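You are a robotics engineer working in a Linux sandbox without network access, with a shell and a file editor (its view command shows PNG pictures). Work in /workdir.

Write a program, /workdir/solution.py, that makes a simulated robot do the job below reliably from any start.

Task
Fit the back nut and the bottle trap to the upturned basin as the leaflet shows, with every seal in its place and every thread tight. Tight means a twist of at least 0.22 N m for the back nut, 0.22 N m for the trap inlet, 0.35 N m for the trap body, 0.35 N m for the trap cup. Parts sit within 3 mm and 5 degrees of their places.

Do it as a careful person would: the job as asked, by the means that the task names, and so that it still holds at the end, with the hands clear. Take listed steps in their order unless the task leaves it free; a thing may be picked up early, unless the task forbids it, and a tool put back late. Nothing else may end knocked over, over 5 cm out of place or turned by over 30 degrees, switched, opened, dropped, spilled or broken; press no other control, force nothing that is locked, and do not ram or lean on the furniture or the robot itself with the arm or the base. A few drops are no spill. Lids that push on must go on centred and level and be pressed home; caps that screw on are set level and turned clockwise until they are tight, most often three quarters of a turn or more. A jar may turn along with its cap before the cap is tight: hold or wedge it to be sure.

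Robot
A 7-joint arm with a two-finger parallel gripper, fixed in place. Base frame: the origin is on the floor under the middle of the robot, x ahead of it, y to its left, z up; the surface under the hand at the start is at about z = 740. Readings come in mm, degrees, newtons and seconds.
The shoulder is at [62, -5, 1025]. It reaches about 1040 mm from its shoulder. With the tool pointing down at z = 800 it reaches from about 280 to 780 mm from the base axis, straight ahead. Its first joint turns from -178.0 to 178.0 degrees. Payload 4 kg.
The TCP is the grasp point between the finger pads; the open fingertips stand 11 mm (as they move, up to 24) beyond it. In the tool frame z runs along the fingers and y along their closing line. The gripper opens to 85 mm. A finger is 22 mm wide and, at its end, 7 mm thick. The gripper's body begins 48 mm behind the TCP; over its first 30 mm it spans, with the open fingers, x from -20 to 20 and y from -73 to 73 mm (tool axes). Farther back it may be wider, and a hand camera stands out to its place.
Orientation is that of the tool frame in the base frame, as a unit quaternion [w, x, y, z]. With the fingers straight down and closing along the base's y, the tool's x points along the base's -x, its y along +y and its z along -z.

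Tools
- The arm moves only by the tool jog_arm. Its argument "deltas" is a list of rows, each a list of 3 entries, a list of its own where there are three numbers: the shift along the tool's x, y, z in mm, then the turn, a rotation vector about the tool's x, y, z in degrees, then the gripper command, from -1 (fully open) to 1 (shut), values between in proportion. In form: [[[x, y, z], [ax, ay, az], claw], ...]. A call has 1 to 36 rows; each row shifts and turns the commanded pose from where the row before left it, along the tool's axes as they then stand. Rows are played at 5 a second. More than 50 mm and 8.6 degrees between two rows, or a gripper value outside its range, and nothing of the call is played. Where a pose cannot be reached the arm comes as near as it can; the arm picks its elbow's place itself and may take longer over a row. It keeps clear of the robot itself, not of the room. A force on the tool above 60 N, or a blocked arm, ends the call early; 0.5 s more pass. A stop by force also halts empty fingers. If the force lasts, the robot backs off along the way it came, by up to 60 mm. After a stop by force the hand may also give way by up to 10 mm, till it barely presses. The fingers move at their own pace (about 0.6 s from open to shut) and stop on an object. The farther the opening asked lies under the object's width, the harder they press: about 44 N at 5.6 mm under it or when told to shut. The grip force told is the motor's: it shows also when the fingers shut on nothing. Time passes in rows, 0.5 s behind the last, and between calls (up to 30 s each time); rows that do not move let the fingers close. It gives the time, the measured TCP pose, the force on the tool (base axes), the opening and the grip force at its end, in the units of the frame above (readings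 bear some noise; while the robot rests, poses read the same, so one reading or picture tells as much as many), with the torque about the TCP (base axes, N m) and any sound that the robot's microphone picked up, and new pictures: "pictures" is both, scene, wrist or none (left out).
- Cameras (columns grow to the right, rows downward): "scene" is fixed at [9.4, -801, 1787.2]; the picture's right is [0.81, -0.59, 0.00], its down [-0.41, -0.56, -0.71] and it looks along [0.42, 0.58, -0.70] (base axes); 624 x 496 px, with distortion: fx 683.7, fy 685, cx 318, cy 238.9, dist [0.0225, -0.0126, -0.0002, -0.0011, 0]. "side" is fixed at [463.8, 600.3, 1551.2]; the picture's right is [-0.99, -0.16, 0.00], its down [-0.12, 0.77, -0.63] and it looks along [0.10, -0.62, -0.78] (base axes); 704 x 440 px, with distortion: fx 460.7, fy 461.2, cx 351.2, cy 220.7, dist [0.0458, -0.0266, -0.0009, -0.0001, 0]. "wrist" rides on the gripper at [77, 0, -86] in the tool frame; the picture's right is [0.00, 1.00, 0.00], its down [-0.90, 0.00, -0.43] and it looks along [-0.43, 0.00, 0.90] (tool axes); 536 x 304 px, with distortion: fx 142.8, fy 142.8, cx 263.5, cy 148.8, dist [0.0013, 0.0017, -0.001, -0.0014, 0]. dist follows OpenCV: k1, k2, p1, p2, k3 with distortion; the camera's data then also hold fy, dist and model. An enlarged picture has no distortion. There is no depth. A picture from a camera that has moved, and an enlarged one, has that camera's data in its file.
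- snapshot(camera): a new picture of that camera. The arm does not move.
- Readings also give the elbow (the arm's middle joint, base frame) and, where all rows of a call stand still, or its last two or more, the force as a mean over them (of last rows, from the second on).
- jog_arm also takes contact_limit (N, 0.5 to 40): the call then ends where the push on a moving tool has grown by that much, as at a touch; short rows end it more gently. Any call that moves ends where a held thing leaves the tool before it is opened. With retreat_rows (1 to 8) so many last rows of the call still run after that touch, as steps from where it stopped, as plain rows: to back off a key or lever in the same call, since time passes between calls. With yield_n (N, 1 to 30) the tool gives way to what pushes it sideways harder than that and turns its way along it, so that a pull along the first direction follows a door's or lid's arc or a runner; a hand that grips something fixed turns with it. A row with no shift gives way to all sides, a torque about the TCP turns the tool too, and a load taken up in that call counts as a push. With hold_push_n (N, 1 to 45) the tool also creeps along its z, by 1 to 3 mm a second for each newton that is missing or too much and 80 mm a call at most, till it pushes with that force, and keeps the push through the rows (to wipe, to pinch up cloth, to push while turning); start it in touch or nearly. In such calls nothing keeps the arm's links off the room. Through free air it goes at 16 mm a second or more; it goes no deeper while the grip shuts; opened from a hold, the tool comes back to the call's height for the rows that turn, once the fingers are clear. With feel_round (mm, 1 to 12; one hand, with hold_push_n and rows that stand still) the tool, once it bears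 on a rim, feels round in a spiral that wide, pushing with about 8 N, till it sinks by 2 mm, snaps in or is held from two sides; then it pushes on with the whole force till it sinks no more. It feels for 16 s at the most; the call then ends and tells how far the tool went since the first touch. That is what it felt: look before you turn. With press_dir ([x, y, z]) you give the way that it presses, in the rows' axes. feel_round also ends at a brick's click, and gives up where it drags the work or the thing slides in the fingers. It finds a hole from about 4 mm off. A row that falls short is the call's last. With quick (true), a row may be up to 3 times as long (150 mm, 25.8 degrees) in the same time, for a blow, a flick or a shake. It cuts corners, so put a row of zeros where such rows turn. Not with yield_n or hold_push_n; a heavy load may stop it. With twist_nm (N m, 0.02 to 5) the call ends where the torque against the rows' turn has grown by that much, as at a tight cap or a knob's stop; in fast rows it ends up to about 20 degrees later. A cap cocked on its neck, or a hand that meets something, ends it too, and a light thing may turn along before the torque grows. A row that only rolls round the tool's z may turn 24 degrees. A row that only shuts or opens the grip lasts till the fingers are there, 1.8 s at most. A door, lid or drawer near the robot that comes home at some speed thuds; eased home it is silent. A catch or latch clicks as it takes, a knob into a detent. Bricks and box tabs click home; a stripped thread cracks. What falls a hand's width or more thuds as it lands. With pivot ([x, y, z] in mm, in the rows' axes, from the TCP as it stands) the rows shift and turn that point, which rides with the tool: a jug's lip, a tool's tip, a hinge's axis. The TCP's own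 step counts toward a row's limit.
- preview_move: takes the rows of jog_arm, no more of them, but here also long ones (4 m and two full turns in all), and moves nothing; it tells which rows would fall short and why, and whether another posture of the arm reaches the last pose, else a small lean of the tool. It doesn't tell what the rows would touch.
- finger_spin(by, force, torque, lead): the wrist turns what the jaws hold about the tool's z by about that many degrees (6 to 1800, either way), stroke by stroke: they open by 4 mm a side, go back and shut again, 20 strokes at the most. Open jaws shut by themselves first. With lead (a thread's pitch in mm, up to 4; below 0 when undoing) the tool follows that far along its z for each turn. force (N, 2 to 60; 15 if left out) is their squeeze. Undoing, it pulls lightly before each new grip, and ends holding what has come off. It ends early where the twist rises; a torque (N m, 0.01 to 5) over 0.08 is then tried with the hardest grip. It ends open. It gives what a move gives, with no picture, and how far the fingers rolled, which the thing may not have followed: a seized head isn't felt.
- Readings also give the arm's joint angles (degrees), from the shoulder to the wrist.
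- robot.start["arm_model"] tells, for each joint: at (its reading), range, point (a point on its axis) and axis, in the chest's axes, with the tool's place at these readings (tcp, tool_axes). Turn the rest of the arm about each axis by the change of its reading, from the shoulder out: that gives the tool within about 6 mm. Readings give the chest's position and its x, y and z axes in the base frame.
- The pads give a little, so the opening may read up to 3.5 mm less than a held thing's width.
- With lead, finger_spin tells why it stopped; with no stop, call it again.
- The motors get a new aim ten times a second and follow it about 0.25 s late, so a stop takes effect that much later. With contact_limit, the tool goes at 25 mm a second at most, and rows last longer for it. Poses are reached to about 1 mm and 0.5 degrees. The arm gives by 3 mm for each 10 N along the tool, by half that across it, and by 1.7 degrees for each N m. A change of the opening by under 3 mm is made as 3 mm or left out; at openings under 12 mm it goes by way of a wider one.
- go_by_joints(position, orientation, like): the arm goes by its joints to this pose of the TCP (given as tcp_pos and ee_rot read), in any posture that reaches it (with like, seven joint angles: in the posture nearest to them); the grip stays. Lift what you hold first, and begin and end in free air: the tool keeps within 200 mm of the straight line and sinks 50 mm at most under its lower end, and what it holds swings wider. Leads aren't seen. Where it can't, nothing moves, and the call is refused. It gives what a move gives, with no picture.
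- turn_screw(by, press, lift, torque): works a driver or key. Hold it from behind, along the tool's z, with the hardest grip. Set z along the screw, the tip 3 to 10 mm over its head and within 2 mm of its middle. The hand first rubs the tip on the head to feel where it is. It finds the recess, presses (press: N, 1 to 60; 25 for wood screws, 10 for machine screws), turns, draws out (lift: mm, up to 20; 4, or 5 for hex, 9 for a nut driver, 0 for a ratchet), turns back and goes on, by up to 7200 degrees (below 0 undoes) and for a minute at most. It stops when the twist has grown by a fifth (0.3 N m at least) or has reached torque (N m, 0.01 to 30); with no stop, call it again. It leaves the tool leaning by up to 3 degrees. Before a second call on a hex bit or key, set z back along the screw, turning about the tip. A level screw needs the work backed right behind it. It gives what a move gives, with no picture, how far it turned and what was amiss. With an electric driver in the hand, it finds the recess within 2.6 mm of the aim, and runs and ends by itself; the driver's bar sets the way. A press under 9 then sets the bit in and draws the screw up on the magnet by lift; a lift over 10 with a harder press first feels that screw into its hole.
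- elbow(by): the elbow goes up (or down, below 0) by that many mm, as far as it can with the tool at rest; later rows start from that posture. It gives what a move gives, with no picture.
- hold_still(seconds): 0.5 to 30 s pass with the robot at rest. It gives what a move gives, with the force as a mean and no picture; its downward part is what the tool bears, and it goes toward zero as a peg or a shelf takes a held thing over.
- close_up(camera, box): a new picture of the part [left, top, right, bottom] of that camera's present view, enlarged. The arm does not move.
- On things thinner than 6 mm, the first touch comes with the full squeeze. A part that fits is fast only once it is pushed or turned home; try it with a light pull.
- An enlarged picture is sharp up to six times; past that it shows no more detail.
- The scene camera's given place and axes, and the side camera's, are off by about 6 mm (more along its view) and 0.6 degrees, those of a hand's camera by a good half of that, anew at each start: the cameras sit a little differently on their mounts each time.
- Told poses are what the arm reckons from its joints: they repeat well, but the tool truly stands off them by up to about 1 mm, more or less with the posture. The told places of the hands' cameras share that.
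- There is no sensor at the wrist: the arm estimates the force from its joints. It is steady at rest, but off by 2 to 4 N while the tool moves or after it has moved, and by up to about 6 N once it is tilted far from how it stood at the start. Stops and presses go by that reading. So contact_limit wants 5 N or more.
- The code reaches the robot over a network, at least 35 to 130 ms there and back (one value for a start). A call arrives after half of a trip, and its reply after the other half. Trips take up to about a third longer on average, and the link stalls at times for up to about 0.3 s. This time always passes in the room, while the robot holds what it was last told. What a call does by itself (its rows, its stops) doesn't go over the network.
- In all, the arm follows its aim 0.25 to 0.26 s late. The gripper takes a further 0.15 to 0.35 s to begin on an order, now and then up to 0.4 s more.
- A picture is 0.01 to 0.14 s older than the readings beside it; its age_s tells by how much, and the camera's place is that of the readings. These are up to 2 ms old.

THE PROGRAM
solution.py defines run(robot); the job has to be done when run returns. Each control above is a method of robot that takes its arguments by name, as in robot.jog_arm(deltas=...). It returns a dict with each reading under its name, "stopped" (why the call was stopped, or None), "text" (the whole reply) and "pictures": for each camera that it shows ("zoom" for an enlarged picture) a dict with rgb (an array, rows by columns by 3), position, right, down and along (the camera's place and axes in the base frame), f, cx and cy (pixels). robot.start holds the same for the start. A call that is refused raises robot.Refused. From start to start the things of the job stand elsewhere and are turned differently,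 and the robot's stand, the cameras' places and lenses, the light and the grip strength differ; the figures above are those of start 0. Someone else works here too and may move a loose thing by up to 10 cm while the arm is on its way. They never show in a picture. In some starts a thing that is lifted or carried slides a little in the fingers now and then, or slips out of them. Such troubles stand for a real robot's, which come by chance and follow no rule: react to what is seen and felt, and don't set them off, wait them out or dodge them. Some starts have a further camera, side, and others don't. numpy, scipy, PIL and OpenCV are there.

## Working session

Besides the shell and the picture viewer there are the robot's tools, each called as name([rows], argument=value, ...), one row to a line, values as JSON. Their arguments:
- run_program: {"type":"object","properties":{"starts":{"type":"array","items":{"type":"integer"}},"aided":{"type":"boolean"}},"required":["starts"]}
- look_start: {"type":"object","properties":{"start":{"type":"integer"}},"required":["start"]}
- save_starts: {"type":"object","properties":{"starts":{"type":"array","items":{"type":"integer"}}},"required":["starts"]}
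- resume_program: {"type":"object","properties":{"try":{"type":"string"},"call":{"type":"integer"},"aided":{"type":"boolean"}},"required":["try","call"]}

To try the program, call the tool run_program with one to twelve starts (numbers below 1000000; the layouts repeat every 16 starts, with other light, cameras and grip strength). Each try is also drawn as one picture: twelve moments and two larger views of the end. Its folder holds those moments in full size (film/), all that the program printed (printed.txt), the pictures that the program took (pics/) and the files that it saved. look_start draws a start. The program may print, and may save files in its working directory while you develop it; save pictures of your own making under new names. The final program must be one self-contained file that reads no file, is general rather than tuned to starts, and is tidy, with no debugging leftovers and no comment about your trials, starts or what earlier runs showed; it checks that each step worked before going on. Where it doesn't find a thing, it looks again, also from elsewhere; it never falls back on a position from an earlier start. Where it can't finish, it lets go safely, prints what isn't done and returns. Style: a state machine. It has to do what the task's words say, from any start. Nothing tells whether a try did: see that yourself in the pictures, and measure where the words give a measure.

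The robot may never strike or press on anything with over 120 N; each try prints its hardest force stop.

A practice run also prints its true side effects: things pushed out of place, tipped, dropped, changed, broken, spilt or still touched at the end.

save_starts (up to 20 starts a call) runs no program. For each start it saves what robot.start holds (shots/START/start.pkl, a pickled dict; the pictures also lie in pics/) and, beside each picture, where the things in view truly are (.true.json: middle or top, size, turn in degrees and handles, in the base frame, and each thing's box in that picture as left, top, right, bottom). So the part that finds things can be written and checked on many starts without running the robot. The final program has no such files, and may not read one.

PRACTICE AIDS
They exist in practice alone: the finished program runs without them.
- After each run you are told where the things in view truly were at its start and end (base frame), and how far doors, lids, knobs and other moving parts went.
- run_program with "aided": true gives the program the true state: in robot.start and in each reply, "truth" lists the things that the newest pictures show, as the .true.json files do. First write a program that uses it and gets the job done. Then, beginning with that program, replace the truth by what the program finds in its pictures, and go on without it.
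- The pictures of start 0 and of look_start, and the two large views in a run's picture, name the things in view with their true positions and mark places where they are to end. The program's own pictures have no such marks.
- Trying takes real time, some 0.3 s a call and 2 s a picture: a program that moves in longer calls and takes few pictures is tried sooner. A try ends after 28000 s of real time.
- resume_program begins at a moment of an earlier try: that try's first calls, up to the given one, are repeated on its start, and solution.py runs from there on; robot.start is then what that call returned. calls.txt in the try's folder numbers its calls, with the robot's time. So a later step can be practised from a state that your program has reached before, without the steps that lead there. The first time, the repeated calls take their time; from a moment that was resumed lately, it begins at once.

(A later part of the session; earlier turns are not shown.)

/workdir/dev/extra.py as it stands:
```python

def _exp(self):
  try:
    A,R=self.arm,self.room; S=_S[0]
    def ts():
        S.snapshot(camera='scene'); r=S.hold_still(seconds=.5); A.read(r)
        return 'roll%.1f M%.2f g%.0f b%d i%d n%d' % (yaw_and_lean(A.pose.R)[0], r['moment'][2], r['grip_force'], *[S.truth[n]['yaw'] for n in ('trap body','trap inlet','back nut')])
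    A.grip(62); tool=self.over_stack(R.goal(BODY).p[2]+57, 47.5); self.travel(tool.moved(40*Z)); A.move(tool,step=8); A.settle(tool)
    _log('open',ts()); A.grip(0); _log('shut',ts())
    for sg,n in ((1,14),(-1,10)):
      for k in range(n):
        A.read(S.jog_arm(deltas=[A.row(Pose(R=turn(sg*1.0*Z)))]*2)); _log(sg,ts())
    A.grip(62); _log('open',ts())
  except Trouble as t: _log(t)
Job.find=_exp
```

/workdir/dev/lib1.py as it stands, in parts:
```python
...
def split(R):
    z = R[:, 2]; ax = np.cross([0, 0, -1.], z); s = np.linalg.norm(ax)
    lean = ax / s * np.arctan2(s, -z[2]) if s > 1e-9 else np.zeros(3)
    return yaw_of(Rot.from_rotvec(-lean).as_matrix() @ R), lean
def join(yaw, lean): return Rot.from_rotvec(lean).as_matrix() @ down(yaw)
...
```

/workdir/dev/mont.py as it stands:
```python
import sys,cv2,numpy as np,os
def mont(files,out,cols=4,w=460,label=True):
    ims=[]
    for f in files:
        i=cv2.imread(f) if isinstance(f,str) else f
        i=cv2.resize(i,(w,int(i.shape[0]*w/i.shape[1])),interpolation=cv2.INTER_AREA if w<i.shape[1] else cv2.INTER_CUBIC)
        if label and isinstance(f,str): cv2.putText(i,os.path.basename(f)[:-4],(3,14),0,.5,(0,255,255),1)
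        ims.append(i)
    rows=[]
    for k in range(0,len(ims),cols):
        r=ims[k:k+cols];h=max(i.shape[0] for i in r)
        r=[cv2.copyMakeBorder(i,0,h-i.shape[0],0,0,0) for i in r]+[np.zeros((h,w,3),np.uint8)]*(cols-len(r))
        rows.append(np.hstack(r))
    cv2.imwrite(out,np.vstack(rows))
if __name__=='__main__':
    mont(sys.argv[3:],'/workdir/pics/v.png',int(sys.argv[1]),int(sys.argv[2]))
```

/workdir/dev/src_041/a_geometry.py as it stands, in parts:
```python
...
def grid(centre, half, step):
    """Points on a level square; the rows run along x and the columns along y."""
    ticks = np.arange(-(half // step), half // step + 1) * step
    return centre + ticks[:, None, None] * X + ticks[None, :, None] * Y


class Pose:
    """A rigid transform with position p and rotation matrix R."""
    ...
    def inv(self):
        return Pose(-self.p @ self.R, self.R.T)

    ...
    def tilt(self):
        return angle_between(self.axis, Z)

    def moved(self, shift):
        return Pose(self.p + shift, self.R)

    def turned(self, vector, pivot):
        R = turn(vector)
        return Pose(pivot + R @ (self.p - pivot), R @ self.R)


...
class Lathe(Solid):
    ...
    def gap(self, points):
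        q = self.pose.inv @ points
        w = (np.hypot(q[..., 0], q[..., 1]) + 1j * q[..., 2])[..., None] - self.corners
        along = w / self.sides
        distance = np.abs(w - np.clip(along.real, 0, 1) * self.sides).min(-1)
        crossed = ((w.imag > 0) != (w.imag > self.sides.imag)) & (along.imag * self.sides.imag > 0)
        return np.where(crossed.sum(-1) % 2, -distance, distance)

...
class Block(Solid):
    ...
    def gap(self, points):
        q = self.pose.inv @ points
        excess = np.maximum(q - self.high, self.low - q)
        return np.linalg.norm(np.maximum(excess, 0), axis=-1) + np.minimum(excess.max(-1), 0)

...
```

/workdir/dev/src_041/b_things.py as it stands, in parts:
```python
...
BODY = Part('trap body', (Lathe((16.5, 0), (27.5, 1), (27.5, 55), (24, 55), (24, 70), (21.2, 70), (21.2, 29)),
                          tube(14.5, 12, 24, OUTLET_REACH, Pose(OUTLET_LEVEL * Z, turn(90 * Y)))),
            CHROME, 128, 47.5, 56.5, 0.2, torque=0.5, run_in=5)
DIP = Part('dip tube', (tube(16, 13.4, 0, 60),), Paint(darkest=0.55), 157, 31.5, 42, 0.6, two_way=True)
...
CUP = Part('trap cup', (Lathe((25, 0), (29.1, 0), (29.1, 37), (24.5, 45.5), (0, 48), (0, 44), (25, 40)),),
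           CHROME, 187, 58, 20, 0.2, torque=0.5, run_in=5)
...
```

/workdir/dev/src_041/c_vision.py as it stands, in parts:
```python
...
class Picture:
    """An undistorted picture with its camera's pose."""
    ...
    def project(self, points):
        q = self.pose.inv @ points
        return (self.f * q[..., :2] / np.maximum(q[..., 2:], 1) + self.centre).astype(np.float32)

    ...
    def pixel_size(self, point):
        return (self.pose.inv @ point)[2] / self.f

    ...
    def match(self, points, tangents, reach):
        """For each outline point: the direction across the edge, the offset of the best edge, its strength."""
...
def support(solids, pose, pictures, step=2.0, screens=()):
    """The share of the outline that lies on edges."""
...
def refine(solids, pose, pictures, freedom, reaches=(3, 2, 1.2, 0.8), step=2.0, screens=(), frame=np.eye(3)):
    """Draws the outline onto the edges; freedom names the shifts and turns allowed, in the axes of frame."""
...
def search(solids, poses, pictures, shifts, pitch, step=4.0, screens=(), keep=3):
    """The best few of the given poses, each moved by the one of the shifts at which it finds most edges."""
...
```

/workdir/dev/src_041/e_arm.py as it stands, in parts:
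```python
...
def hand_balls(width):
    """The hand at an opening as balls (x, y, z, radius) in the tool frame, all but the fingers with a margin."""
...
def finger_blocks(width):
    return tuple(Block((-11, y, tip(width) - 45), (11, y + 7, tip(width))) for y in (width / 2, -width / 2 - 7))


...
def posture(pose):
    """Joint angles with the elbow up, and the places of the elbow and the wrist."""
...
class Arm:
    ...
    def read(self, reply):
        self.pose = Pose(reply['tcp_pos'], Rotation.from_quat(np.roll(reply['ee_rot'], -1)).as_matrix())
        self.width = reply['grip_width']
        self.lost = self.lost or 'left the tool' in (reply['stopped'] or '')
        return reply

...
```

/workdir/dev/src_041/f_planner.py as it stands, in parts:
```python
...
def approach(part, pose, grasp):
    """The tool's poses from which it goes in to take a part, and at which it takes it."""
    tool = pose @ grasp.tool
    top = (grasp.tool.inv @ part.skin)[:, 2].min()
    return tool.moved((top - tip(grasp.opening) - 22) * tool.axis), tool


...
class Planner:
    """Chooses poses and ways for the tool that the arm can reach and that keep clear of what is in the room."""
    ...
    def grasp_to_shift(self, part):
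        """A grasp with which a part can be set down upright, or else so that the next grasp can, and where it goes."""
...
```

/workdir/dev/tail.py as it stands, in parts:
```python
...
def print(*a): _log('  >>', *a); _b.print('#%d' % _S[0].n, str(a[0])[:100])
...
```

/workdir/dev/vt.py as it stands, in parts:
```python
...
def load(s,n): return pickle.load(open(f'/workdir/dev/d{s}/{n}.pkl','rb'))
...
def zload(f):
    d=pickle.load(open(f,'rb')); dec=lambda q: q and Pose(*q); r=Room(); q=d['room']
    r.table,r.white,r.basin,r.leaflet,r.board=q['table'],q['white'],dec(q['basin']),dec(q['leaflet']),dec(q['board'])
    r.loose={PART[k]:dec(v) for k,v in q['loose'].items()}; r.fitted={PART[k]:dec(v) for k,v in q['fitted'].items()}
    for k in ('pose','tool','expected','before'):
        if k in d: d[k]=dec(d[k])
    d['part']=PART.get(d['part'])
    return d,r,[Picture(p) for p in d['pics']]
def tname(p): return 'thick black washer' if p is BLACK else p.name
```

```bash
cd /workdir && rm dev/extra.py; dev/lg 041_start2 170 | sed -n '/#357/,/#384/p;/#426/,/#450/p;/#598/,/#625/p'; echo; dev/lg 041_start9 200 | sed -n '/#9[0-9] .*FIND black/,/#11/p;/#560/,/#600/p'
```

```text
#357 t851 FIND body w85.3 tries0
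    z042 recognise body [ 597.1 -367.8  767.4] 0.22 err[-0.6  1.   0.4] tilt90/90 yaw-171/-171
#363 t863 PICK body w85.3 tries0
    grasp None 
    grasp pitch 45 open 85 lean 45 -> [ 577.3 -368.9  740.1] tilt 0 lean 45
    z043 confirm True [-0.2 -0.1  0. ] 0.30 err[-0.8  0.8  0.4] tilt90/90 yaw-171/-171
    feel left [  0.8  -8.8 -10.7]
  >> trap body: pick: the fingers met something on the way in
#370 t893 RECOVER body w85.3 tries1
#370 t893 LET_GO body w85.3 tries1
#371 t894 FIND body w85.3 tries1
    z044 recognise body [ 596.6 -367.9  767.4] 0.17 err[-0.8  1.   0.3] tilt90/90 yaw-171/-171
#377 t902 PICK body w85.3 tries1
    grasp None 
    grasp pitch 45 open 85 lean 45 -> [ 577.3 -368.9  740.1] tilt 0 lean 45
    z045 confirm True [-0.2  0.   0. ] 0.29 err[-1.   1.   0.3] tilt90/90 yaw-171/-171
    feel left [  0.2  -6.6 -10.8]
  >> trap body: pick: the fingers met something on the way in
#384 t931 RECOVER body w85.3 tries2
#426 t1047 RECOVER body w85.3 tries5
#426 t1047 LET_GO body w85.3 tries5
#427 t1048 FIND body w85.3 tries5
    z052 recognise body [ 597.1 -368.   767.5] 0.17 err[-0.6  0.8  0.3] tilt90/90 yaw-171/-171
#433 t1056 PICK body w85.3 tries5
    grasp None 
    grasp pitch 45 open 85 lean 45 -> [ 577.3 -368.9  740.1] tilt 0 lean 45
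    z053 confirm True [-0.2  0.1  0. ] 0.30 err[-0.8  0.9  0.3] tilt90/90 yaw-171/-171
    feel left [-0.  -0.2 -1. ]
#441 t1087 SET_DOWN body w77.3 tries5
    feel left [-0.4  0.9 -6. ]
#448 t1099 FIND body w85.3 tries6
    z054 recognise body [ 578.5 -367.8  740.1] 0.23 err[0.5 2.1 0.1] tilt0/0 yaw142/151
#454 t1107 PICK body w85.3 tries6
    grasp pitch 0 open 63 lean 0 
    z055 confirm True [-0.1  0.1  0. ] 0.21 err[0.4 2.2 0.1] tilt0/0 yaw142/151
    feel left [-0.1 -0.5  1. ]
#463 t1134 CARRY body w48.3 tries6
    z056 in_hand [-0.6 -0.1 -0. ] [0. 0. 0.] 0.29 err[ 0.8  1.6 -0.2] tilt0/1 yaw103/111 exp err[ 1.1  1.1 -0.2] tilt0/1 yaw103/111
#468 t1139 PLACE body w48.3 tries6
    feel left [-0.1  0.2 -2.4]
#474 t1148 TIGHTEN body w64.0 tries6
     ! finger_spin  ['fingers rolled: 870.0']
     ! finger_spin  ['fingers rolled: 59.0', 'stopped: the twist at the wrist rose to the torque asked for']
#481 t1242 CHECK body w61.5 tries6
    z057 on_stack [0.2 0.1 1.1] 0.34 err[-0.8  0.9  1.1] tilt0/0 yaw-80/-81
#488 t1252 FIND tube w85.3 tries0
    z058 recognise tube [ 575.5 -210.9  740.1] 0.56 err[-0.5  1.1  0.1] tilt0/0
#494 t1283 PICK tube w85.3 tries0
    grasp pitch 0 open 47 lean 0 
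    z059 confirm True [-0.1  0.1  0. ] 0.61 err[-0.6  1.2  0.1] tilt0/0
    feel left [ 0.1 -0.1  0.5]
#501 t1300 CARRY tube w31.9 tries0
    z060 in_hand [-0.3 -0.2  0. ] [-0.  0. -0.] 0.32 err[-0.8  1.1 -0.1] tilt0/0 exp err[-0.7  0.7 -0.1] tilt0/0
#506 t1305 PLACE tube w31.9 tries0
    feel left [-0.6 -0.1 -3. ]
#513 t1316 CHECK tube w48.1 tries0
    z061 on_stack [0.9 0.2 0.4] 0.54 err[-1.   1.2  0.5] tilt0/0
#520 t1326 FIND green w85.3 tries0
    z062 recognise green [609.3 131.1 760.1] 0.52 err[-0.7  1.1  0.1] tilt0/0
#526 t1341 UNSEAT green w85.3 tries0
    feel left [ 0.6 -0.4 -0.5]
#536 t1358 FIND green w30.4 tries1
    z063 recognise green [600.  139.5 760.1] 0.49 err[-1.   1.5  0.1] tilt0/0
#543 t1367 UNSEAT green w85.3 tries1
    feel left [-0.1 -0.5 -0.6]
#554 t1385 FIND green w29.6 tries2
    z064 recognise green [608.8 130.2 761. ] 0.46 err[-0.9  0.9  1. ] tilt11/15
#561 t1394 PICK green w84.8 tries2
    grasp pitch 16 open 16 lean 5 
    z065 confirm True [-0.  -0.3  0. ] 0.35 err[-0.9  0.6  1. ] tilt11/15
    feel left [-0.2 -0.5  0. ]
#567 t1404 CARRY green w6.7 tries2
    z066 in_hand [-1.  -0.9 -0.9] [ 1.7 -1.4 -0.4] 0.38 err[-1.   0.3  0.5] tilt2/3 exp err[ 0.5  0.2 -0.1] tilt0/3
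#572 t1410 PLACE green w6.3 tries2
    feel left [-0.2  0.1  1. ]
#577 t1416 CHECK green w16.0 tries2
    z067 on_stack [0.3 0.2 7.4] 0.42 err[-0.8  0.7  0.4] tilt18/15
#584 t1426 PRESS green w85.3 tries3
    feel left [  0.    0.3 -10.4]
#591 t1445 CHECK green w42.4 tries3
    z068 on_stack [ 0.3 -0.3  1.4] 0.44 err[-0.4  0.8  1.5] tilt2/0
#598 t1456 FIND cup w85.3 tries0
#598 t1456 FIND cup w85.3 tries0
    z069 recognise cup [ 493.5 -212.8  740.1] 0.18 err[-0.5  1.2  0.1] tilt0/0
    z069 recognise cup [ 493.5 -212.8  740.1] 0.18 err[-0.5  1.2  0.1] tilt0/0
#604 t1469 PICK cup w85.3 tries0
#604 t1469 PICK cup w85.3 tries0
    grasp pitch 0 open 74 lean 0 
    grasp pitch 0 open 74 lean 0 
    z070 confirm True [-0.2  0.2 -0. ] 0.18 err[-0.7  1.4  0.1] tilt0/0
    z070 confirm True [-0.2  0.2 -0. ] 0.18 err[-0.7  1.4  0.1] tilt0/0
    feel left [-0.2 -0.   1.1]
    feel left [-0.2 -0.   1.1]
  >> trap cup: pick: the fingers do not hold it
  >> trap cup: pick: the fingers do not hold it
#613 t1485 RECOVER cup w47.7 tries1
#613 t1485 RECOVER cup w47.7 tries1
#613 t1485 LET_GO cup w47.7 tries1
#613 t1485 LET_GO cup w47.7 tries1
#615 t1489 FIND cup w74.3 tries1
#615 t1489 FIND cup w74.3 tries1
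    z071 recognise cup [ 497.3 -212.9  740.1] 0.16 err[-0.7  1.1  0.1] tilt0/0
    z071 recognise cup [ 497.3 -212.9  740.1] 0.16 err[-0.7  1.1  0.1] tilt0/0
#622 t1497 PICK cup w85.3 tries1
#622 t1497 PICK cup w85.3 tries1
    grasp pitch 0 open 74 lean 0 
    grasp pitch 0 open 74 lean 0 
    z072 confirm True [-0.1  0.2 -0. ] 0.18 err[-0.8  1.2  0.1] tilt0/0
    z072 confirm True [-0.1  0.2 -0. ] 0.18 err[-0.8  1.2  0.1] tilt0/0
    feel left [ 1.1 -0.4  0.6]
    feel left [ 1.1 -0.4  0.6]
#631 t1513 CARRY cup w57.5 tries1
#631 t1513 CARRY cup w57.5 tries1
    z073 in_hand [ 0.6 -0.3  0. ] [0. 0. 0.] 0.22 err[-0.9  1.2  0.2] tilt0/0 exp err[-1.6  1.4  0.2] tilt0/0
    z073 in_hand [ 0.6 -0.3  0. ] [0. 0. 0.] 0.22 err[-0.9  1.2  0.2] tilt0/0 exp err[-1.6  1.4  0.2] tilt0/0
#636 t1519 PLACE cup w57.5 tries1
#636 t1519 PLACE cup w57.5 tries1
    feel left [ 0.2  0.  -3.2]
    feel left [ 0.2  0.  -3.2]
#642 t1528 TIGHTEN cup w73.9 tries1
#642 t1528 TIGHTEN cup w73.9 tries1
     ! finger_spin  ['fingers rolled: 870.0']
     ! finger_spin  ['fingers rolled: 870.0']
     ! finger_spin  ['fingers rolled: 31.0', 'stopped: the twist at the wrist rose to the torque asked for']
     ! finger_spin  ['fingers rolled: 31.0', 'stopped: the twist at the wrist rose to the torque asked for']
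#651 t1621 CHECK cup w72.5 tries1
#651 t1621 CHECK cup w72.5 tries1
    z074 on_stack [ 0.7 -0.4  0.6] 0.28 err[-0.8  0.7  0.7] tilt2/0
    z074 on_stack [ 0.7 -0.4  0.6] 0.28 err[-0.8  0.7  0.7] tilt2/0
#658 t1630 FINISH - w85.3 tries0
#658 t1630 FINISH - w85.3 tries0
  >> The trap is fitted.
  >> The trap is fitted.

#91 t210 FIND black w85.2 tries0
    z012 recognise black [496.7 117.1 759.9] 0.56 err[ 0.7  1.1 -0.1] tilt0/0
#97 t228 PICK black w85.2 tries0
    grasp pitch 0 open 71 lean 0 
    z013 confirm True [-0.2 -0.4 -0. ] 0.56 err[ 0.5  0.8 -0.1] tilt0/0
    feel left [-0.7 -0.2 -0.6]
  >> black washer: pick: the fingers do not hold it
#105 t239 RECOVER black w49.9 tries1
#105 t239 LET_GO black w49.9 tries1
#107 t241 FIND black w71.3 tries1
    z014 recognise black [497.8 116.  759.9] 0.59 err[ 0.8  1.  -0.1] tilt0/0
#114 t250 PICK black w85.2 tries1
#560 t1346 FIND cup w85.2 tries0
    z059 recognise cup [ 641.6 -466.8  739.9] 0.25 err[ 0.6  0.2 -0.1] tilt0/0
#566 t1361 PICK cup w85.2 tries0
    grasp pitch 8 open 74 lean 8 
    z060 confirm True [ 0.3 -0.  -0. ] 0.18 err[ 0.9  0.2 -0.1] tilt0/0
    feel left [-0.6 -1.1  1.2]
#575 t1376 CARRY cup w58.1 tries0
    z061 in_hand [ 5.1 -0.2 -7.1] [ 0.  -9.1  0. ] 0.27 err[ 4.8 -1.3  5.5] tilt9/0 exp err[ 0.8 -0.4 -2.1] tilt0/0
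#577 t1380 PLACE cup w58.1 tries0
    feel left [-2.2  1.1 -9.6]
     ! jog_arm FEELROUND ['stopped in row 5: it sank and bears again, or is held from two sides; the commanded pose is now the measured o']
    feel left [-3.9  1.4 -7.5]
#585 t1402 CARRY cup w57.6 tries1
     ! jog_arm  ['stopped in row 3: the arm was blocked; the commanded pose is now the measured one']
  >> trap cup: carry: stopped in row 3: the arm was blocked; the commanded pose is now the measured one
#586 t1404 RECOVER cup w57.6 tries2
#586 t1404 SET_DOWN cup w57.6 tries2
     ! jog_arm  ['stopped in row 5: the held thing left the tool; the commanded pose is now the measured one']
  >> trap cup: set_down: stopped in row 5: the held thing left the tool; the commanded pose is now the measured one
#587 t1406 LET_GO cup w0.0 tries3
#589 t1408 FIND cup w73.9 tries3
    z062 recognise - [669.6 -89.2 833.9] None None
#596 t1416 SURVEY cup w85.2 tries3
#606 t1458 SEARCH cup w85.2 tries3
    z063 board [581.6 179.1 739.9]
    z064 recognise - [ 278.  -540.   767.9] None None
    z065 recognise - [ 274.  -340.   767.9] None None
    z066 recognise - [ 282.  -116.   767.9] None None
    z067 recognise - [ 278.  -204.   767.9] None None
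    z068 recognise - [806.  564.  767.9] None None
#636 t1589 CHECK cup w85.2 tries5
    z069 on_stack [0.5 0.2 5.2] 0.32 err[ 0.8 -0.1  0.1] tilt2/0
#642 t1620 TIGHTEN cup w85.2 tries6
     ! finger_spin  ['fingers rolled: 892.0', 'stopped: the twist at the wrist rose to the torque asked for']
#651 t1709 CHECK cup w71.5 tries6
    z070 on_stack [ 0.4  1.8 -0.6] 0.27 err[ 0.8  1.1 -0.7] tilt3/0
#658 t1719 FINISH - w85.2 tries0
  >> The trap is fitted.
```

```bash
cd /workdir && for s in 10 3 9 12 2 4; do echo == $s; dev/lg 041_start$s 170 | grep -E "PRESS|hand_|in_hand|on_stack|feel|PLACE" | awk '/PLACE (red|green|white)/{p=1;print prev} /PLACE (body|cup|nut|blue|inlet|tube)/{p=0} p&&!/in_hand/{print} {prev=$0}' | grep -v "feel left \[.*\]$^" | cut -c1-130; done | grep -E "==|PLACE|PRESS|on_stack|in_hand" 
```

```text
== 10
    z018 in_hand [-1.5 -0.4 -0. ] [ 0. -0. -0.] 0.35 err[-0.9 -0.3 -1.2] tilt0/0 exp err[ 0.5  0.1 -1.2] tilt0/0
#142 t297 PLACE white w55.2 tries0
    z019 on_stack [ 0.7 -0.4 -0.8] 0.44 err[-0.1 -0.3 -0.9] tilt2/0
    z035 in_hand [-1.1 -0.4 -1.1] [ 2.1  0.  -0. ] 0.38 err[-1.8  0.5 -1.5] tilt2/2 exp err[-0.8  1.1 -2.6] tilt0/2
#300 t764 PLACE red w9.6 tries1
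    z036 on_stack [ 0.7 -0.2  0.4] 0.38 err[-1.  -0.2  0.8] tilt1/0
    z050 in_hand [-1.6  0.4 -1.4] [-3.7  0.5  0.1] 0.39 err[-1.2 -0.3 -0.4] tilt4/3 exp err[ 0.4 -0.1 -1.9] tilt0/3
#441 t1124 PLACE green w6.0 tries1
    z051 on_stack [-0.   0.1  7.1] 0.43 err[-0.3 -0.5 -0.1] tilt16/15
#455 t1142 PRESS green w84.7 tries2
    z052 on_stack [0.  0.  6.6] 0.41 err[-0.3 -0.6 -0.6] tilt16/14
#469 t1169 PRESS green w85.2 tries3
    z053 on_stack [-0.  -0.1  6.8] 0.43 err[-0.3 -0.8 -0.4] tilt16/14
#483 t1199 PRESS green w85.2 tries4
    z054 on_stack [-0.1 -0.1  6.9] 0.41 err[-0.3  0.2 -0.2] tilt16/14
#497 t1228 PRESS green w85.2 tries5
    z055 on_stack [0.5 0.1 0.4] 0.49 err[-0.2 -0.8  0.4] tilt3/0
== 3
    z018 in_hand [-0.6  0.6 -0. ] [-0. -0. -0.] 0.42 err[ 0.2 -1.  -0.9] tilt0/0 exp err[ 0.2 -0.1 -0.9] tilt0/0
#146 t278 PLACE white w55.8 tries0
    z019 on_stack [ 0.3  0.  -1.1] 0.47 err[ 0.6 -0.2 -1.1] tilt1/0
    z035 in_hand [-0.1  0.3 -1.5] [ 5.  -1.2  0.3] 0.44 err[-0.4 -0.3 -0.5] tilt5/4 exp err[-0.6  0.4 -1.8] tilt0/4
#316 t739 PLACE red w9.5 tries1
    z036 on_stack [ 0.2 -0.  20. ] 0.52 err[ 0.7 -0.1 -0.7] tilt19/19
#330 t756 PRESS red w84.7 tries2
    z037 on_stack [ 0.3 -0.  20. ] 0.55 err[ 0.7 -0.9 -0.6] tilt15/15
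#344 t780 PRESS red w85.3 tries3
    z038 on_stack [ 0.3  0.3 18.8] 0.57 err[ 0.8 -0.6 -0.8] tilt12/12
#358 t806 PRESS red w85.3 tries4
    z039 on_stack [ 0.2  0.4 -0.5] 0.44 err[ 0.5 -0.9  0. ] tilt2/0
    z054 in_hand [-0.4  0.8 -1.3] [-1.3 -0.7 -0.1] 0.47 err[ 0.3 -0.6 -0.4] tilt2/1 exp err[ 0.2  0.1 -1.9] tilt0/1
#510 t1182 PLACE green w6.5 tries2
    z055 on_stack [0.4 0.1 5.5] 0.47 err[ 0.4  0.1 -0.6] tilt12/11
#524 t1199 PRESS green w85.3 tries3
    z056 on_stack [ 0.5 -0.5  0.1] 0.49 err[ 0.8 -0.7  0.1] tilt1/0
== 9
    z020 in_hand [-0.1 -0.6 -0. ] [ 0. -0. -0.] 0.42 err[ 0.8  0.2 -0.5] tilt0/0 exp err[ 0.6 -0.4 -0.5] tilt0/0
#158 t318 PLACE white w55.9 tries0
    z021 on_stack [ 0.4 -0.8 -0.7] 0.47 err[ 1.1  0.6 -0.9] tilt2/0
    z037 in_hand [-0.2 -0.2 -2. ] [ 8.7  3.  -1.3] 0.33 err[ 0.4  0.7 -2.6] tilt9/15 exp err[ 0.8  1.2 -4.5] tilt0/15
#327 t819 PLACE red w9.1 tries1
    z038 on_stack [-0.1  0.  20.8] 0.52 err[ 1.3 -0.1  0.1] tilt17/17
#341 t836 PRESS red w85.2 tries2
    z039 on_stack [0.5 0.3 0.4] 0.45 err[1.2 0.7 0.7] tilt0/0
    z054 in_hand [-0.7 -0.6 -0.2] [-2.5 -1.   0.1] 0.43 err[ 0.8  0.6 -0.3] tilt3/3 exp err[ 0.9 -0.3 -0.6] tilt0/3
#504 t1248 PLACE green w6.5 tries2
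    z055 on_stack [-1.5 -2.4 10.4] 0.47 err[0.7 0.4 0.1] tilt23/22
#518 t1265 PRESS green w85.2 tries3
    z056 on_stack [-0.8 -1.1  8.1] 0.50 err[ 0.6 -0.2 -0.1] tilt18/18
#532 t1292 PRESS green w85.2 tries4
    z057 on_stack [0.3 0.2 7. ] 0.49 err[ 0.6  0.1 -0.2] tilt17/15
#546 t1320 PRESS green w85.2 tries5
    z058 on_stack [0.2 0.3 0.3] 0.51 err[ 1.  -0.2  0.2] tilt2/0
== 12
    z018 in_hand [-0.7 -0.3 -0. ] [ 0. -0. -0.] 0.42 err[ 0.4  0.4 -1. ] tilt0/0 exp err[ 1.2  0.5 -1. ] tilt0/0
#147 t295 PLACE white w56.1 tries0
    z019 on_stack [ 0.6 -0.3 -0.6] 0.49 err[ 0.3  0.4 -0.6] tilt1/0
    z040 in_hand [ 0.2 -0.8 -1.3] [-2.6 -1.5 -0.4] 0.44 err[ 0.4  0.4 -0.5] tilt3/2 exp err[-0.  -0.6 -1.5] tilt0/2
#348 t852 PLACE red w9.6 tries1
    z041 on_stack [0.7 0.2 0.1] 0.44 err[0.5 0.9 0.5] tilt1/0
    z057 in_hand [ 0.4 -0.  -2.1] [-4.9 -1.8 -0.5] 0.50 err[0.2 0.6 0. ] tilt5/4 exp err[ 0.1 -0.1 -2. ] tilt0/4
#507 t1263 PLACE green w6.3 tries1
    z058 on_stack [-0.  -0.1  7.6] 0.45 err[0.1 1.  0.4] tilt16/15
#521 t1280 PRESS green w85.2 tries2
    z059 on_stack [-0.5  0.3 -0.1] 0.52 err[ 1.2  0.1 -0.1] tilt1/0
== 2
    z018 in_hand [-0.8 -0.2 -1.2] [-0. -2.  0.] 0.41 err[-0.9  0.2 -0.2] tilt2/0 exp err[-0.2  0.6 -1.4] tilt0/0
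#143 t284 PLACE white w56.1 tries0
    z019 on_stack [ 0.7  0.8 -0.2] 0.45 err[-0.   0.8 -0.2] tilt2/0
    z040 in_hand [-0.5 -0.5 -3.3] [-7.7 -4.3 -1.2] 0.35 err[-1.3 -0.2  0.6] tilt9/8 exp err[-0.  -0.9 -2.4] tilt0/8
#343 t832 PLACE red w9.2 tries1
    z041 on_stack [-0.1 -0.7  0.6] 0.40 err[-0.9  0.4  1.2] tilt1/0
    z066 in_hand [-1.  -0.9 -0.9] [ 1.7 -1.4 -0.4] 0.38 err[-1.   0.3  0.5] tilt2/3 exp err[ 0.5  0.2 -0.1] tilt0/3
#572 t1410 PLACE green w6.3 tries2
    z067 on_stack [0.3 0.2 7.4] 0.42 err[-0.8  0.7  0.4] tilt18/15
#584 t1426 PRESS green w85.3 tries3
    z068 on_stack [ 0.3 -0.3  1.4] 0.44 err[-0.4  0.8  1.5] tilt2/0
== 4
    z018 in_hand [-0.2 -0.1 -0. ] [ 0. -0.  0.] 0.34 err[ 0.3  1.1 -1.5] tilt0/1 exp err[ 0.5  0.9 -1.5] tilt0/1
#147 t316 PLACE white w55.2 tries0
    z019 on_stack [ 0.7  1.  -1.8] 0.39 err[ 1.9  2.1 -2.7] tilt6/0
#161 t335 PRESS white w85.2 tries1
    z020 on_stack [ 0.9  1.  -1.8] 0.38 err[ 2.   2.1 -2.7] tilt5/0
#175 t360 PRESS white w85.2 tries2
    z021 on_stack [ 0.4  0.6 -1.1] 0.40 err[ 1.6  1.8 -2. ] tilt2/0
    z037 in_hand [ 0.1  0.5 -1.3] [ 4.6 -2.4  0.7] 0.36 err[ 0.4  1.  -1.8] tilt5/4 exp err[-0.1  1.6 -2.9] tilt0/4
#343 t851 PLACE red w9.3 tries1
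    z038 on_stack [0.4 0.3 0.1] 0.33 err[ 0.7  1.5 -0.3] tilt1/0
    z052 in_hand [-0.2  0.6 -1.4] [-3.6 -1.4 -0.4] 0.38 err[ 1.2  1.  -1.2] tilt4/3 exp err[ 1.3  1.1 -2.7] tilt0/3
#491 t1220 PLACE green w6.5 tries1
    z053 on_stack [ 0.6 -0.5 -0. ] 0.40 err[ 1.8  0.8 -0.9] tilt1/0
```

```bash
cd /workdir && sed -n '366,371p' runs/041_start2/calls.txt | cut -c1-260; dev/lg 041_start2 170 | sed -n '/#384/,/#426/p' | grep feel; for s in 10 3 9; do dev/lg 041_start$s | grep -A1 PRESS | grep feel; done; python3 dev/mont.py 3 420 runs/041_start2/z043_con_body.jpg runs/041_start9/z061_hand_cup.jpg runs/041_start4/z056_hand_cup.jpg
```

```text
366 884.0 s jog_arm
367 884.8 s jog_arm
368 885.6 s jog_arm
369 891.0 s jog_arm
370 892.6 s jog_arm
371 893.8 s jog_arm
    feel left [  0.6  -8.1 -11.3]
    feel left [-0.6 -3.8 -9.7]
    feel left [  0.1  -2.5 -10.2]
    feel left [ -0.2   0.4 -14.1]
    feel left [ -0.4   0.  -13.7]
    feel left [ -0.   -0.4 -13.9]
    feel left [ -0.2  -0.6 -10.9]
    feel left [ -0.3   0.6 -24.9]
    feel left [  0.    0.  -23.2]
    feel left [ -0.3  -0.1 -21.7]
    feel left [  0.   -0.3 -10.7]
    feel left [ -0.1   0.5 -22.2]
    feel left [  0.3  -0.6 -14.6]
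    feel left [  0.2   0.7 -14. ]
    feel left [  0.1  -0.2 -10.8]
```

View /workdir/pics/v.png

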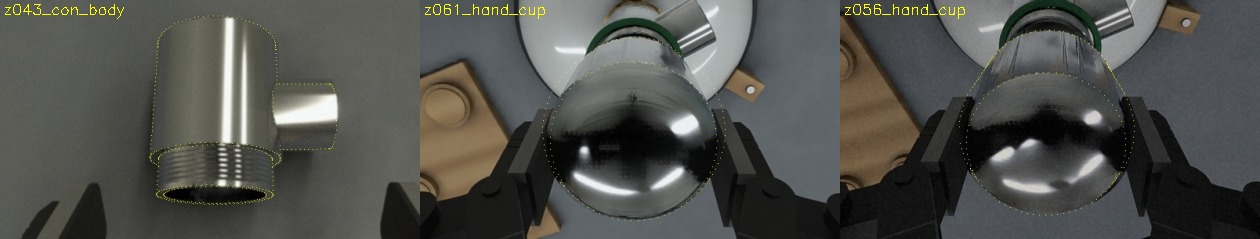

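```bash
cd /workdir && dev/lg 041_start2 150 | grep -E "recognise" | head -14; cat dev/vt.py; cat > /tmp/a.py <<'E'
exec(open('/workdir/dev/vt.py').read())
class A: pass
d,r,P=zload(glob.glob('/workdir/runs/041_start2/z042*.pkl')[0]); a=A(); a.pose=d['tool']
print({p.name:q.p for p,q in r.loose.items()})
pl=Planner(r,a); g,to=pl.grasp_to_shift(BODY); h,t=approach(BODY,r.loose[BODY],g); print(t.p,t.R.round(2), posture(t))
B=hand_balls(85)
for part in (DIP,CUP):
  for tt in (t,t.moved(-13*t.axis)):
    gp=gap(part.solids,r.loose[part],tt@B[:,:3])-B[:,3]; i=gp.argsort()[:3]; print(part.name,gp[i],B[i].tolist())
    pts=tt.inv@(r.loose[part]@part.skin); k=(r.loose[part]@part.skin)[:,2]>r.table+part.height-1; print('   top in tool',pts[k].min(0),pts[k].max(0))
E
python3 /tmp/a.py; for z in 042 044 046 048 050 052 054; do python3 -c "
import pickle,glob;t=pickle.load(open(glob.glob('runs/041_start2/z$z*.pkl')[0],'rb'))['truth'];print([t[k]['centre'] for k in ('dip tube','trap cup','trap body')])"; done
```

```text
    z002 recognise black [428.8 155.2 760.1] 0.51 err[-0.2  1.2  0.1] tilt0/0
    z003 recognise white [530.3 243.3 760.1] 0.64 err[-0.7  0.3  0.1] tilt0/0
    z004 recognise nut [678.1 204.6 747.3] 0.25 err[-0.4  1.5  0.7] tilt11/14
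    z005 recognise blue [701.2 109.7 740.1] 0.46 err[-0.8  0.7  0.6] tilt0/0
    z006 recognise red [440.9 254.3 760.1] 0.50 err[-0.1  0.3  0.6] tilt0/0
    z007 recognise green [607.4 133.7 760.1] 0.52 err[-0.6  0.7  0.1] tilt0/0
    z008 recognise cup [ 493.8 -212.7  740.1] 0.16 err[-0.2  1.3  0.1] tilt0/0
    z009 recognise inlet [ 710.6 -251.9  740.1] 0.30 err[-0.4  1.1  0.6] tilt0/0
    z010 recognise body [ 597.1 -367.7  767.4] 0.22 err[-0.5  1.2  0.3] tilt90/90 yaw-171/-171
    z011 recognise tube [ 574.9 -217.3  740.1] 0.55 err[-0.1  0.7  0.1] tilt0/0
    z012 recognise black [428.9 155.5 760.1] 0.49 err[-0.1  1.5  0.1] tilt0/0
    z016 recognise white [530.  243.4 760.1] 0.64 err[-1.   0.4  0.1] tilt0/0
    z020 recognise nut [678.  204.5 747.2] 0.26 err[-0.5  1.3  0.5] tilt12/14
    z022 recognise - [679.5 204.3 754.5] None None
import sys,pickle,glob,time,os
src=''.join(open(f).read() for f in sorted(glob.glob('/workdir/src/[a-z]_*.py')))
exec(compile(src,'src','exec'))
sys.path.insert(0,'/workdir/dev')
from mont import mont
np.set_printoptions(precision=2,suppress=True,linewidth=170)
def load(s,n): return pickle.load(open(f'/workdir/dev/d{s}/{n}.pkl','rb'))
def draw(pic,bodies,crop=None,screens=()):
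    im=pic.rgb[:,:,::-1].copy()
    for k,(solids,pose) in enumerate(bodies):
        pts,_=outline(solids,pose,pic.pose.p,max(1.5,3*pic.pixel_size(pose.p)),screens)
        for u,v in pic.project(pts):
            if 0<=u<im.shape[1]-.5 and 0<=v<im.shape[0]-.5: im[int(v+.5),int(u+.5)]=[(0,255,255),(255,0,255),(0,255,0)][k%3]
    return im
PART={p.name:p for p in LEAFLET_ORDER}
def zload(f):
    d=pickle.load(open(f,'rb')); dec=lambda q: q and Pose(*q); r=Room(); q=d['room']
    r.table,r.white,r.basin,r.leaflet,r.board=q['table'],q['white'],dec(q['basin']),dec(q['leaflet']),dec(q['board'])
    r.loose={PART[k]:dec(v) for k,v in q['loose'].items()}; r.fitted={PART[k]:dec(v) for k,v in q['fitted'].items()}
    for k in ('pose','tool','expected','before'):
        if k in d: d[k]=dec(d[k])
    d['part']=PART.get(d['part'])
    return d,r,[Picture(p) for p in d['pics']]
def tname(p): return 'thick black washer' if p is BLACK else p.name
{'green seal': array([607.39, 133.66, 760.07]), 'trap cup': array([ 493.83, -212.73,  740.07]), 'dip tube': array([ 574.9 , -217.35,  740.07]), 'trap body': array([ 597.06, -367.83,  767.43])}
[ 580.67 -336.45  765.95] [[ 0.11 -0.99  0.11]
 [-0.7  -0.16 -0.7 ]
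 [ 0.71 -0.   -0.71]] (array([ -13.94,   55.98,    0.  ,   95.26,   81.62,   41.06, -138.01]), array([ 398.52,  -84.02, 1260.41]), array([ 545.34, -120.47,  984.8 ]))
dip tube [-0.25  7.63 15.59] [[0.0, 0.0, -115.0, 53.0], [0.0, 0.0, -175.0, 82.0], [0.0, 0.0, -145.0, 53.0]]
   top in tool [ -71.01  -29.03 -119.19] [-48.45   2.81 -96.62]
dip tube [ 5.37 16.89 24.45] [[0.0, 0.0, -115.0, 53.0], [0.0, 0.0, -175.0, 82.0], [0.0, -18.0, -70.0, 26.0]]
   top in tool [ -71.01  -29.03 -106.19] [-48.45   2.81 -83.62]
trap cup [30.42 33.82 43.25] [[0.0, 0.0, -175.0, 82.0], [0.0, 0.0, -115.0, 53.0], [0.0, 54.0, -70.0, 26.0]]
   top in tool [ -87.72   56.51 -117.97] [ -74.01   75.96 -104.25]
trap cup [37.04 38.61 40.2 ] [[0.0, 0.0, -115.0, 53.0], [0.0, 0.0, -175.0, 82.0], [0.0, 54.0, -70.0, 26.0]]
   top in tool [ -87.72   56.51 -104.97] [-74.01  75.96 -91.25]
[[575.0, -218.0, 770.0], [494.0, -214.0, 764.0], [581.0, -336.0, 767.0]]
[[575.0, -212.0, 770.0], [494.0, -214.0, 764.0], [581.0, -336.0, 767.0]]
[[575.0, -214.0, 770.0], [494.0, -214.0, 764.0], [581.0, -336.0, 767.0]]
[[575.0, -213.0, 770.0], [494.0, -214.0, 764.0], [581.0, -336.0, 767.0]]
[[576.0, -216.0, 770.0], [494.0, -214.0, 764.0], [581.0, -336.0, 767.0]]
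[[576.0, -212.0, 770.0], [494.0, -214.0, 764.0], [581.0, -336.0, 767.0]]
[[576.0, -212.0, 770.0], [494.0, -214.0, 764.0], [569.0, -363.0, 775.0]]
```

```bash
cd /workdir && cat > /tmp/a.py <<'E'
import re,glob,collections
D=collections.defaultdict(list)
for f in sorted(glob.glob('/workdir/runs/0[34]*/log.txt')):
    for l in open(f):
        m=re.match(r'#\d+ t\d+ CARRY (\S+)',l)
        if m: p=m[1]
        if 'in_hand' in l and 'None' not in l:
            e=re.findall(r'err\[([^\]]*)\] tilt(\d+)/(\d+)',l)
            if len(e)==2:
                a,b=[[float(x) for x in q[0].split()] for q in e]
                D[p].append((f.split('/')[-2],l.split()[0],a,b,e[0][1],e[1][1],e[1][2]))
for p,v in D.items():
    print(p,len(v))
    for r in v:
        if p not in('red','green') and (max(map(abs,r[2]+r[3]))>2.3 or int(r[6])>2 or int(r[4])>4): print('   ',*r)
E
python3 /tmp/a.py; cat dev/t28.py
```

```text
black 14
    030_start0 z021 [-2.4, 1.2, -2.3] [-1.2, 0.4, -1.0] 3 0 0
    037_start3 z014 [-0.1, -0.6, 0.2] [-0.6, -0.2, -4.0] 1 0 1
white 12
    037_start0 z023 [-1.0, -1.2, 0.0] [-0.9, -0.3, -2.4] 2 0 0
nut 11
    041_start9 z024 [1.8, 1.1, 1.7] [0.7, 0.4, -0.7] 10 0 4
blue 11
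    041_start9 z028 [-0.0, 1.0, 0.2] [-0.0, 0.4, 1.0] 3 0 4
inlet 11
    037_start0 z035 [-2.7, -0.9, -1.3] [-1.3, -0.1, -1.1] 0 0 0
red 10
body 10
    037_start0 z066 [-1.1, -1.5, 0.7] [-0.5, -0.8, 6.4] 1 0 1
    037_start13 z043 [0.9, -1.4, 3.1] [0.2, -0.9, 3.1] 0 0 0
    041_start9 z044 [3.2, 0.5, -0.5] [2.2, -0.5, -0.5] 0 0 0
tube 10
green 10
cup 10
    041_start4 z056 [5.0, -0.8, 1.3] [1.1, 1.2, -0.6] 11 0 0
    041_start9 z061 [4.8, -1.3, 5.5] [0.8, -0.4, -2.1] 9 0 0
exec(open('/workdir/dev/vt.py').read())
for f in sorted(glob.glob('/workdir/runs/032_*/z*hand_blue.pkl')):
    d,r,P=zload(f); q=r.in_hand(BLUE,d['expected'],P[0],d['tool'],d['width']); print(f[-30:],q.p-d['expected'].p,q.tilt,support(BLUE.solids,q,[P[0].widened(38.8/d['width'])],2,[(finger_blocks(38.8),d['tool'])]),q@BLUE.middle-d['truth']['blue seal']['centre'])
for f in sorted(glob.glob('/workdir/runs/032_*/z*chk*.pkl')):
    if '032_start0' in f and int(f.split('/z')[1][:3])>32: continue
    d,r,P=zload(f); p=d['part']; t0=time.time(); q=r.on_stack(p,P); print(f[-30:],q.p-r.goal(p).p,'%.0f yaw %.0f %.2f %.0fs'%(q.tilt,heading(q.R[:,0]),r.judge(p,q,P).share,time.time()-t0))
```

```bash
cd /workdir && cat > /tmp/a.py <<'E'
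exec(open('/workdir/dev/vt.py').read())
for k in ('cup','body','nut','inlet','black','white','tube'):
  for f in sorted(glob.glob('/workdir/runs/0[34][1279]*/z*hand_%s.pkl'%k)):
    d,r,P=zload(f); part,expected,picture,tool,width=d['part'],d['expected'],P[0],d['tool'],d['width']
    if width<part.radius: continue
    screens = [(finger_blocks(width), tool)]
    shifts = grid(np.zeros(3), 12, 1.5)[..., (0, 2, 1)] @ tool.R.T
    pivoted = [expected.turned(angle * tool.R[:, 1], tool @ (12 * Z)) for angle in range(-30, 31, 5)]
    t=np.array(d['truth'][tname(part)]['centre']); o=''
    G=[(expected,(1,1,0,0,0,0)),(search(part.solids,[expected],[picture],shifts,1.5,3,screens)[0],(1,1,1,0,0,0))]+[(q,(1,1,1,0,1,0)) for q in search(part.solids,pivoted,[picture],shifts,1.5,3,screens)]
    Q=[refine(part.solids,q,[picture],fr,(2,1.2,.8),2,screens,tool.R) for q,fr in G]; S=[support(part.solids,q,[picture],2,screens) for q in Q]
    i=2+np.argmax(S[2:])
    if max(S)/S[0]>1.1: print(k,f.split('/')[-2],' | '.join('%.2f %s t%.0f'%(S[j]/(S[0] if j else 1),(Q[j]@part.middle+(11.3*Q[j].R[:,0] if part is BODY else 0)-t).round(1),Q[j].tilt) for j in (0,1,i)))
E
python3 /tmp/a.py
```

```text
cup 037_start1 0.24 [ 0.4  1.5 -1. ] t0 | 1.05 [0.4 1.7 0.5] t0 | 1.12 [-1.2  2.7  1.3] t22
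cup 039_start0 0.22 [-0.6 -1.  -0.1] t0 | 1.06 [-1.2 -1.1 -1.6] t0 | 1.17 [-1.5 -1.  -1.7] t1
cup 041_start10 0.18 [-0.8  0.1  1. ] t0 | 1.28 [-1.2  1.  -1.6] t0 | 1.30 [-1.3  1.5 -1.7] t2
cup 041_start3 0.21 [-0.  -0.4  1.1] t0 | 1.19 [-1.  -0.2 -1.3] t0 | 1.24 [-1.3 -0.2 -1.4] t1
cup 041_start4 0.14 [ 1.4  1.3 -0.6] t0 | 1.25 [ 0.8  1.7 -2.7] t0 | 1.31 [ 5.  -0.8  1.3] t11
cup 041_start9 0.22 [ 0.   0.6 -2.3] t0 | 1.09 [ 0.4  0.4 -0.2] t0 | 1.23 [ 4.8 -1.3  5.5] t9
body 032_start7 0.35 [-0.3 -0.  -1.1] t0 | 1.15 [-0.1 -0.7  0.7] t0 | 1.15 [-0.1 -0.7  0.6] t0
body 037_start0 0.25 [-1.6 -3.2  6.4] t0 | 1.34 [-1.1 -1.4  1. ] t0 | 1.38 [-1.1 -1.5  0.7] t1
body 041_start2 0.29 [ 0.8  1.6 -0.2] t0 | 1.10 [1.1 1.1 1.6] t0 | 1.14 [1.1 1.2 1.2] t1
nut 032_start7 0.30 [ 0.3  0.7 -0.1] t0 | 1.07 [0.7 0.4 1. ] t0 | 1.12 [0.7 0.4 1.4] t2
nut 037_start0 0.29 [-1.  -0.9 -0.5] t0 | 1.09 [-0.4 -0.5  0.9] t0 | 1.16 [-0.5 -0.6  1.3] t2
nut 037_start1 0.28 [0.7 1.1 0. ] t1 | 1.01 [0.8 1.2 0.1] t1 | 1.10 [0.7 1.1 0.5] t3
nut 037_start13 0.29 [-0.3  0.2 -0. ] t0 | 1.12 [0.2 0.2 1.7] t0 | 1.13 [0.3 0.2 1.1] t3
nut 041_start10 0.28 [-0.8 -0.2 -0.5] t0 | 1.10 [-0.4 -0.5  1.2] t0 | 1.14 [-0.4 -0.4  1. ] t3
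nut 041_start4 0.28 [ 1.1  1.1 -0.8] t0 | 1.09 [1.3 1.2 1.4] t0 | 1.11 [ 2.4  1.6 -0.2] t10
nut 041_start9 0.28 [ 0.5  0.5 -0.7] t0 | 1.07 [0.7 0.6 1.9] t0 | 1.25 [1.8 1.1 1.7] t10
inlet 041_start10 0.31 [-0.9 -1.1  0.6] t0 | 1.15 [-1.3 -0.4 -0.9] t0 | 1.18 [-1.6  0.1 -1.4] t3
inlet 041_start12 0.38 [ 0.6  1.  -1.2] t0 | 1.08 [1.4 1.  0.3] t0 | 1.12 [1.3 1.  0.1] t1
inlet 041_start9 0.36 [1.  0.5 0.4] t0 | 1.01 [0.9 0.6 0.3] t0 | 1.11 [ 0.7  0.9 -0.3] t2
black 032_start0 0.32 [-2.4 -0.6 -2. ] t0 | 1.43 [-1.  -1.1  0.4] t0 | 1.41 [-1.5 -0.9 -0.6] t2
black 032_start7 0.34 [-1.5  0.4 -2. ] t0 | 1.42 [0.2 1.1 1.1] t0 | 1.47 [-0.4  0.8 -0. ] t2
black 037_start0 0.30 [-1.3 -0.1 -2.1] t0 | 1.48 [-0.2 -1.1  0.9] t0 | 1.50 [-0.9 -0.7 -0.4] t2
black 037_start1 0.37 [-0.3  0.5 -1.5] t0 | 1.25 [1.  0.4 0.6] t0 | 1.27 [ 0.4  0.5 -0.7] t2
black 037_start13 0.40 [-0.6 -0.5 -0.9] t1 | 1.11 [ 0.4 -0.1  1. ] t1 | 1.14 [-0.5 -0.4 -0.6] t2
black 037_start2 0.30 [-1.5 -0.  -1.9] t0 | 1.38 [-0.5  1.3  1.3] t0 | 1.41 [-1.1  0.5 -0.3] t3
black 037_start3 0.22 [-1.4 -1.7 -4. ] t0 | 2.21 [ 0.3 -0.3  1. ] t0 | 2.22 [-0.1 -0.6  0.2] t1
black 041_start2 0.30 [-1.8 -0.1 -1.8] t0 | 1.41 [-0.8  1.1  1.2] t0 | 1.43 [-1.4  0.4 -0.4] t2
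black 041_start9 0.41 [ 0.6  0.4 -1.7] t0 | 1.20 [ 1.4 -0.5  0.5] t0 | 1.21 [ 1.  -0.1 -0.3] t2
white 032_start0 0.38 [-1.  -1.6 -1.5] t0 | 1.13 [-0.2 -0.8  0.4] t0 | 1.20 [-0.9 -1.5 -1.1] t2
white 032_start7 0.34 [-0.4  0.6 -0.9] t0 | 1.21 [ 0.7 -0.   1.7] t0 | 1.26 [-0.2  0.5  0.1] t2
white 037_start0 0.28 [-1.8 -1.2 -2.4] t0 | 1.55 [-0.3 -1.   1.2] t0 | 1.57 [-1.  -1.2  0. ] t2
white 037_start1 0.39 [-0.   1.2 -1.4] t0 | 1.21 [1.1 1.2 0.8] t0 | 1.22 [ 0.3  1.2 -0.6] t2
white 037_start13 0.34 [-0.9 -0.6 -0.6] t0 | 1.20 [ 0.1 -0.   1.8] t0 | 1.24 [-0.8 -0.5  0.1] t2
white 037_start2 0.32 [-1.4  1.  -0.7] t0 | 1.18 [-0.4  0.5  1.9] t0 | 1.22 [-1.1  0.9  0.5] t1
white 041_start10 0.35 [-0.9 -0.3 -1.2] t0 | 1.08 [-0.1  0.   0.2] t0 | 1.10 [-0.8 -0.3 -0.8] t2
white 041_start12 0.42 [ 0.4  0.4 -1. ] t0 | 1.09 [1.  0.7 0.3] t0 | 1.14 [ 0.5  0.4 -0.6] t2
white 041_start2 0.34 [-1.1 -0.1 -1.4] t0 | 1.16 [-0.4  0.8  1. ] t0 | 1.21 [-0.9  0.2 -0.2] t2
white 041_start4 0.34 [ 0.3  1.1 -1.5] t0 | 1.08 [1.1 0.7 0. ] t0 | 1.11 [ 0.3  1.2 -1.5] t3
```

```bash
cd /workdir && cat > /tmp/a.py <<'E'
exec(open('/workdir/dev/vt.py').read())
ims=[]
for s,cam in ((0,'side'),(0,'scene'),(5,'scene'),(7,'side'),(3,'side'),(9,'scene')):
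    d=pickle.load(open(f'/workdir/shots/{s}/start.pkl','rb'))
    if cam not in d['pictures']: continue
    p=Picture(d['pictures'][cam]); tool=Pose(d['tcp_pos'], Rotation.from_quat(np.roll(d['ee_rot'], -1)).as_matrix())
    c=p.project(tool@(-110*Z)); k=3; im=cv2.resize(p.rgb[:,:,::-1],None,fx=k,fy=k,interpolation=cv2.INTER_CUBIC)
    for b in hand_balls(85):
        if b[3]>20:
            q=tool@b[:3]; uv=p.project(q); cv2.circle(im,(int((uv[0]+.5)*k),int((uv[1]+.5)*k)),int(b[3]/p.pixel_size(q)*k),(0,255,255),1)
    im=cv2.copyMakeBorder(im,400,400,400,400,0); u,v=(c*k+400).astype(int); ims.append(im[max(v-300,0):v+300,max(u-270,0):u+270])
mont(ims[:4],'/workdir/pics/v.png',2,540)
E
python3 /tmp/a.py
```

```text
(no output)
```

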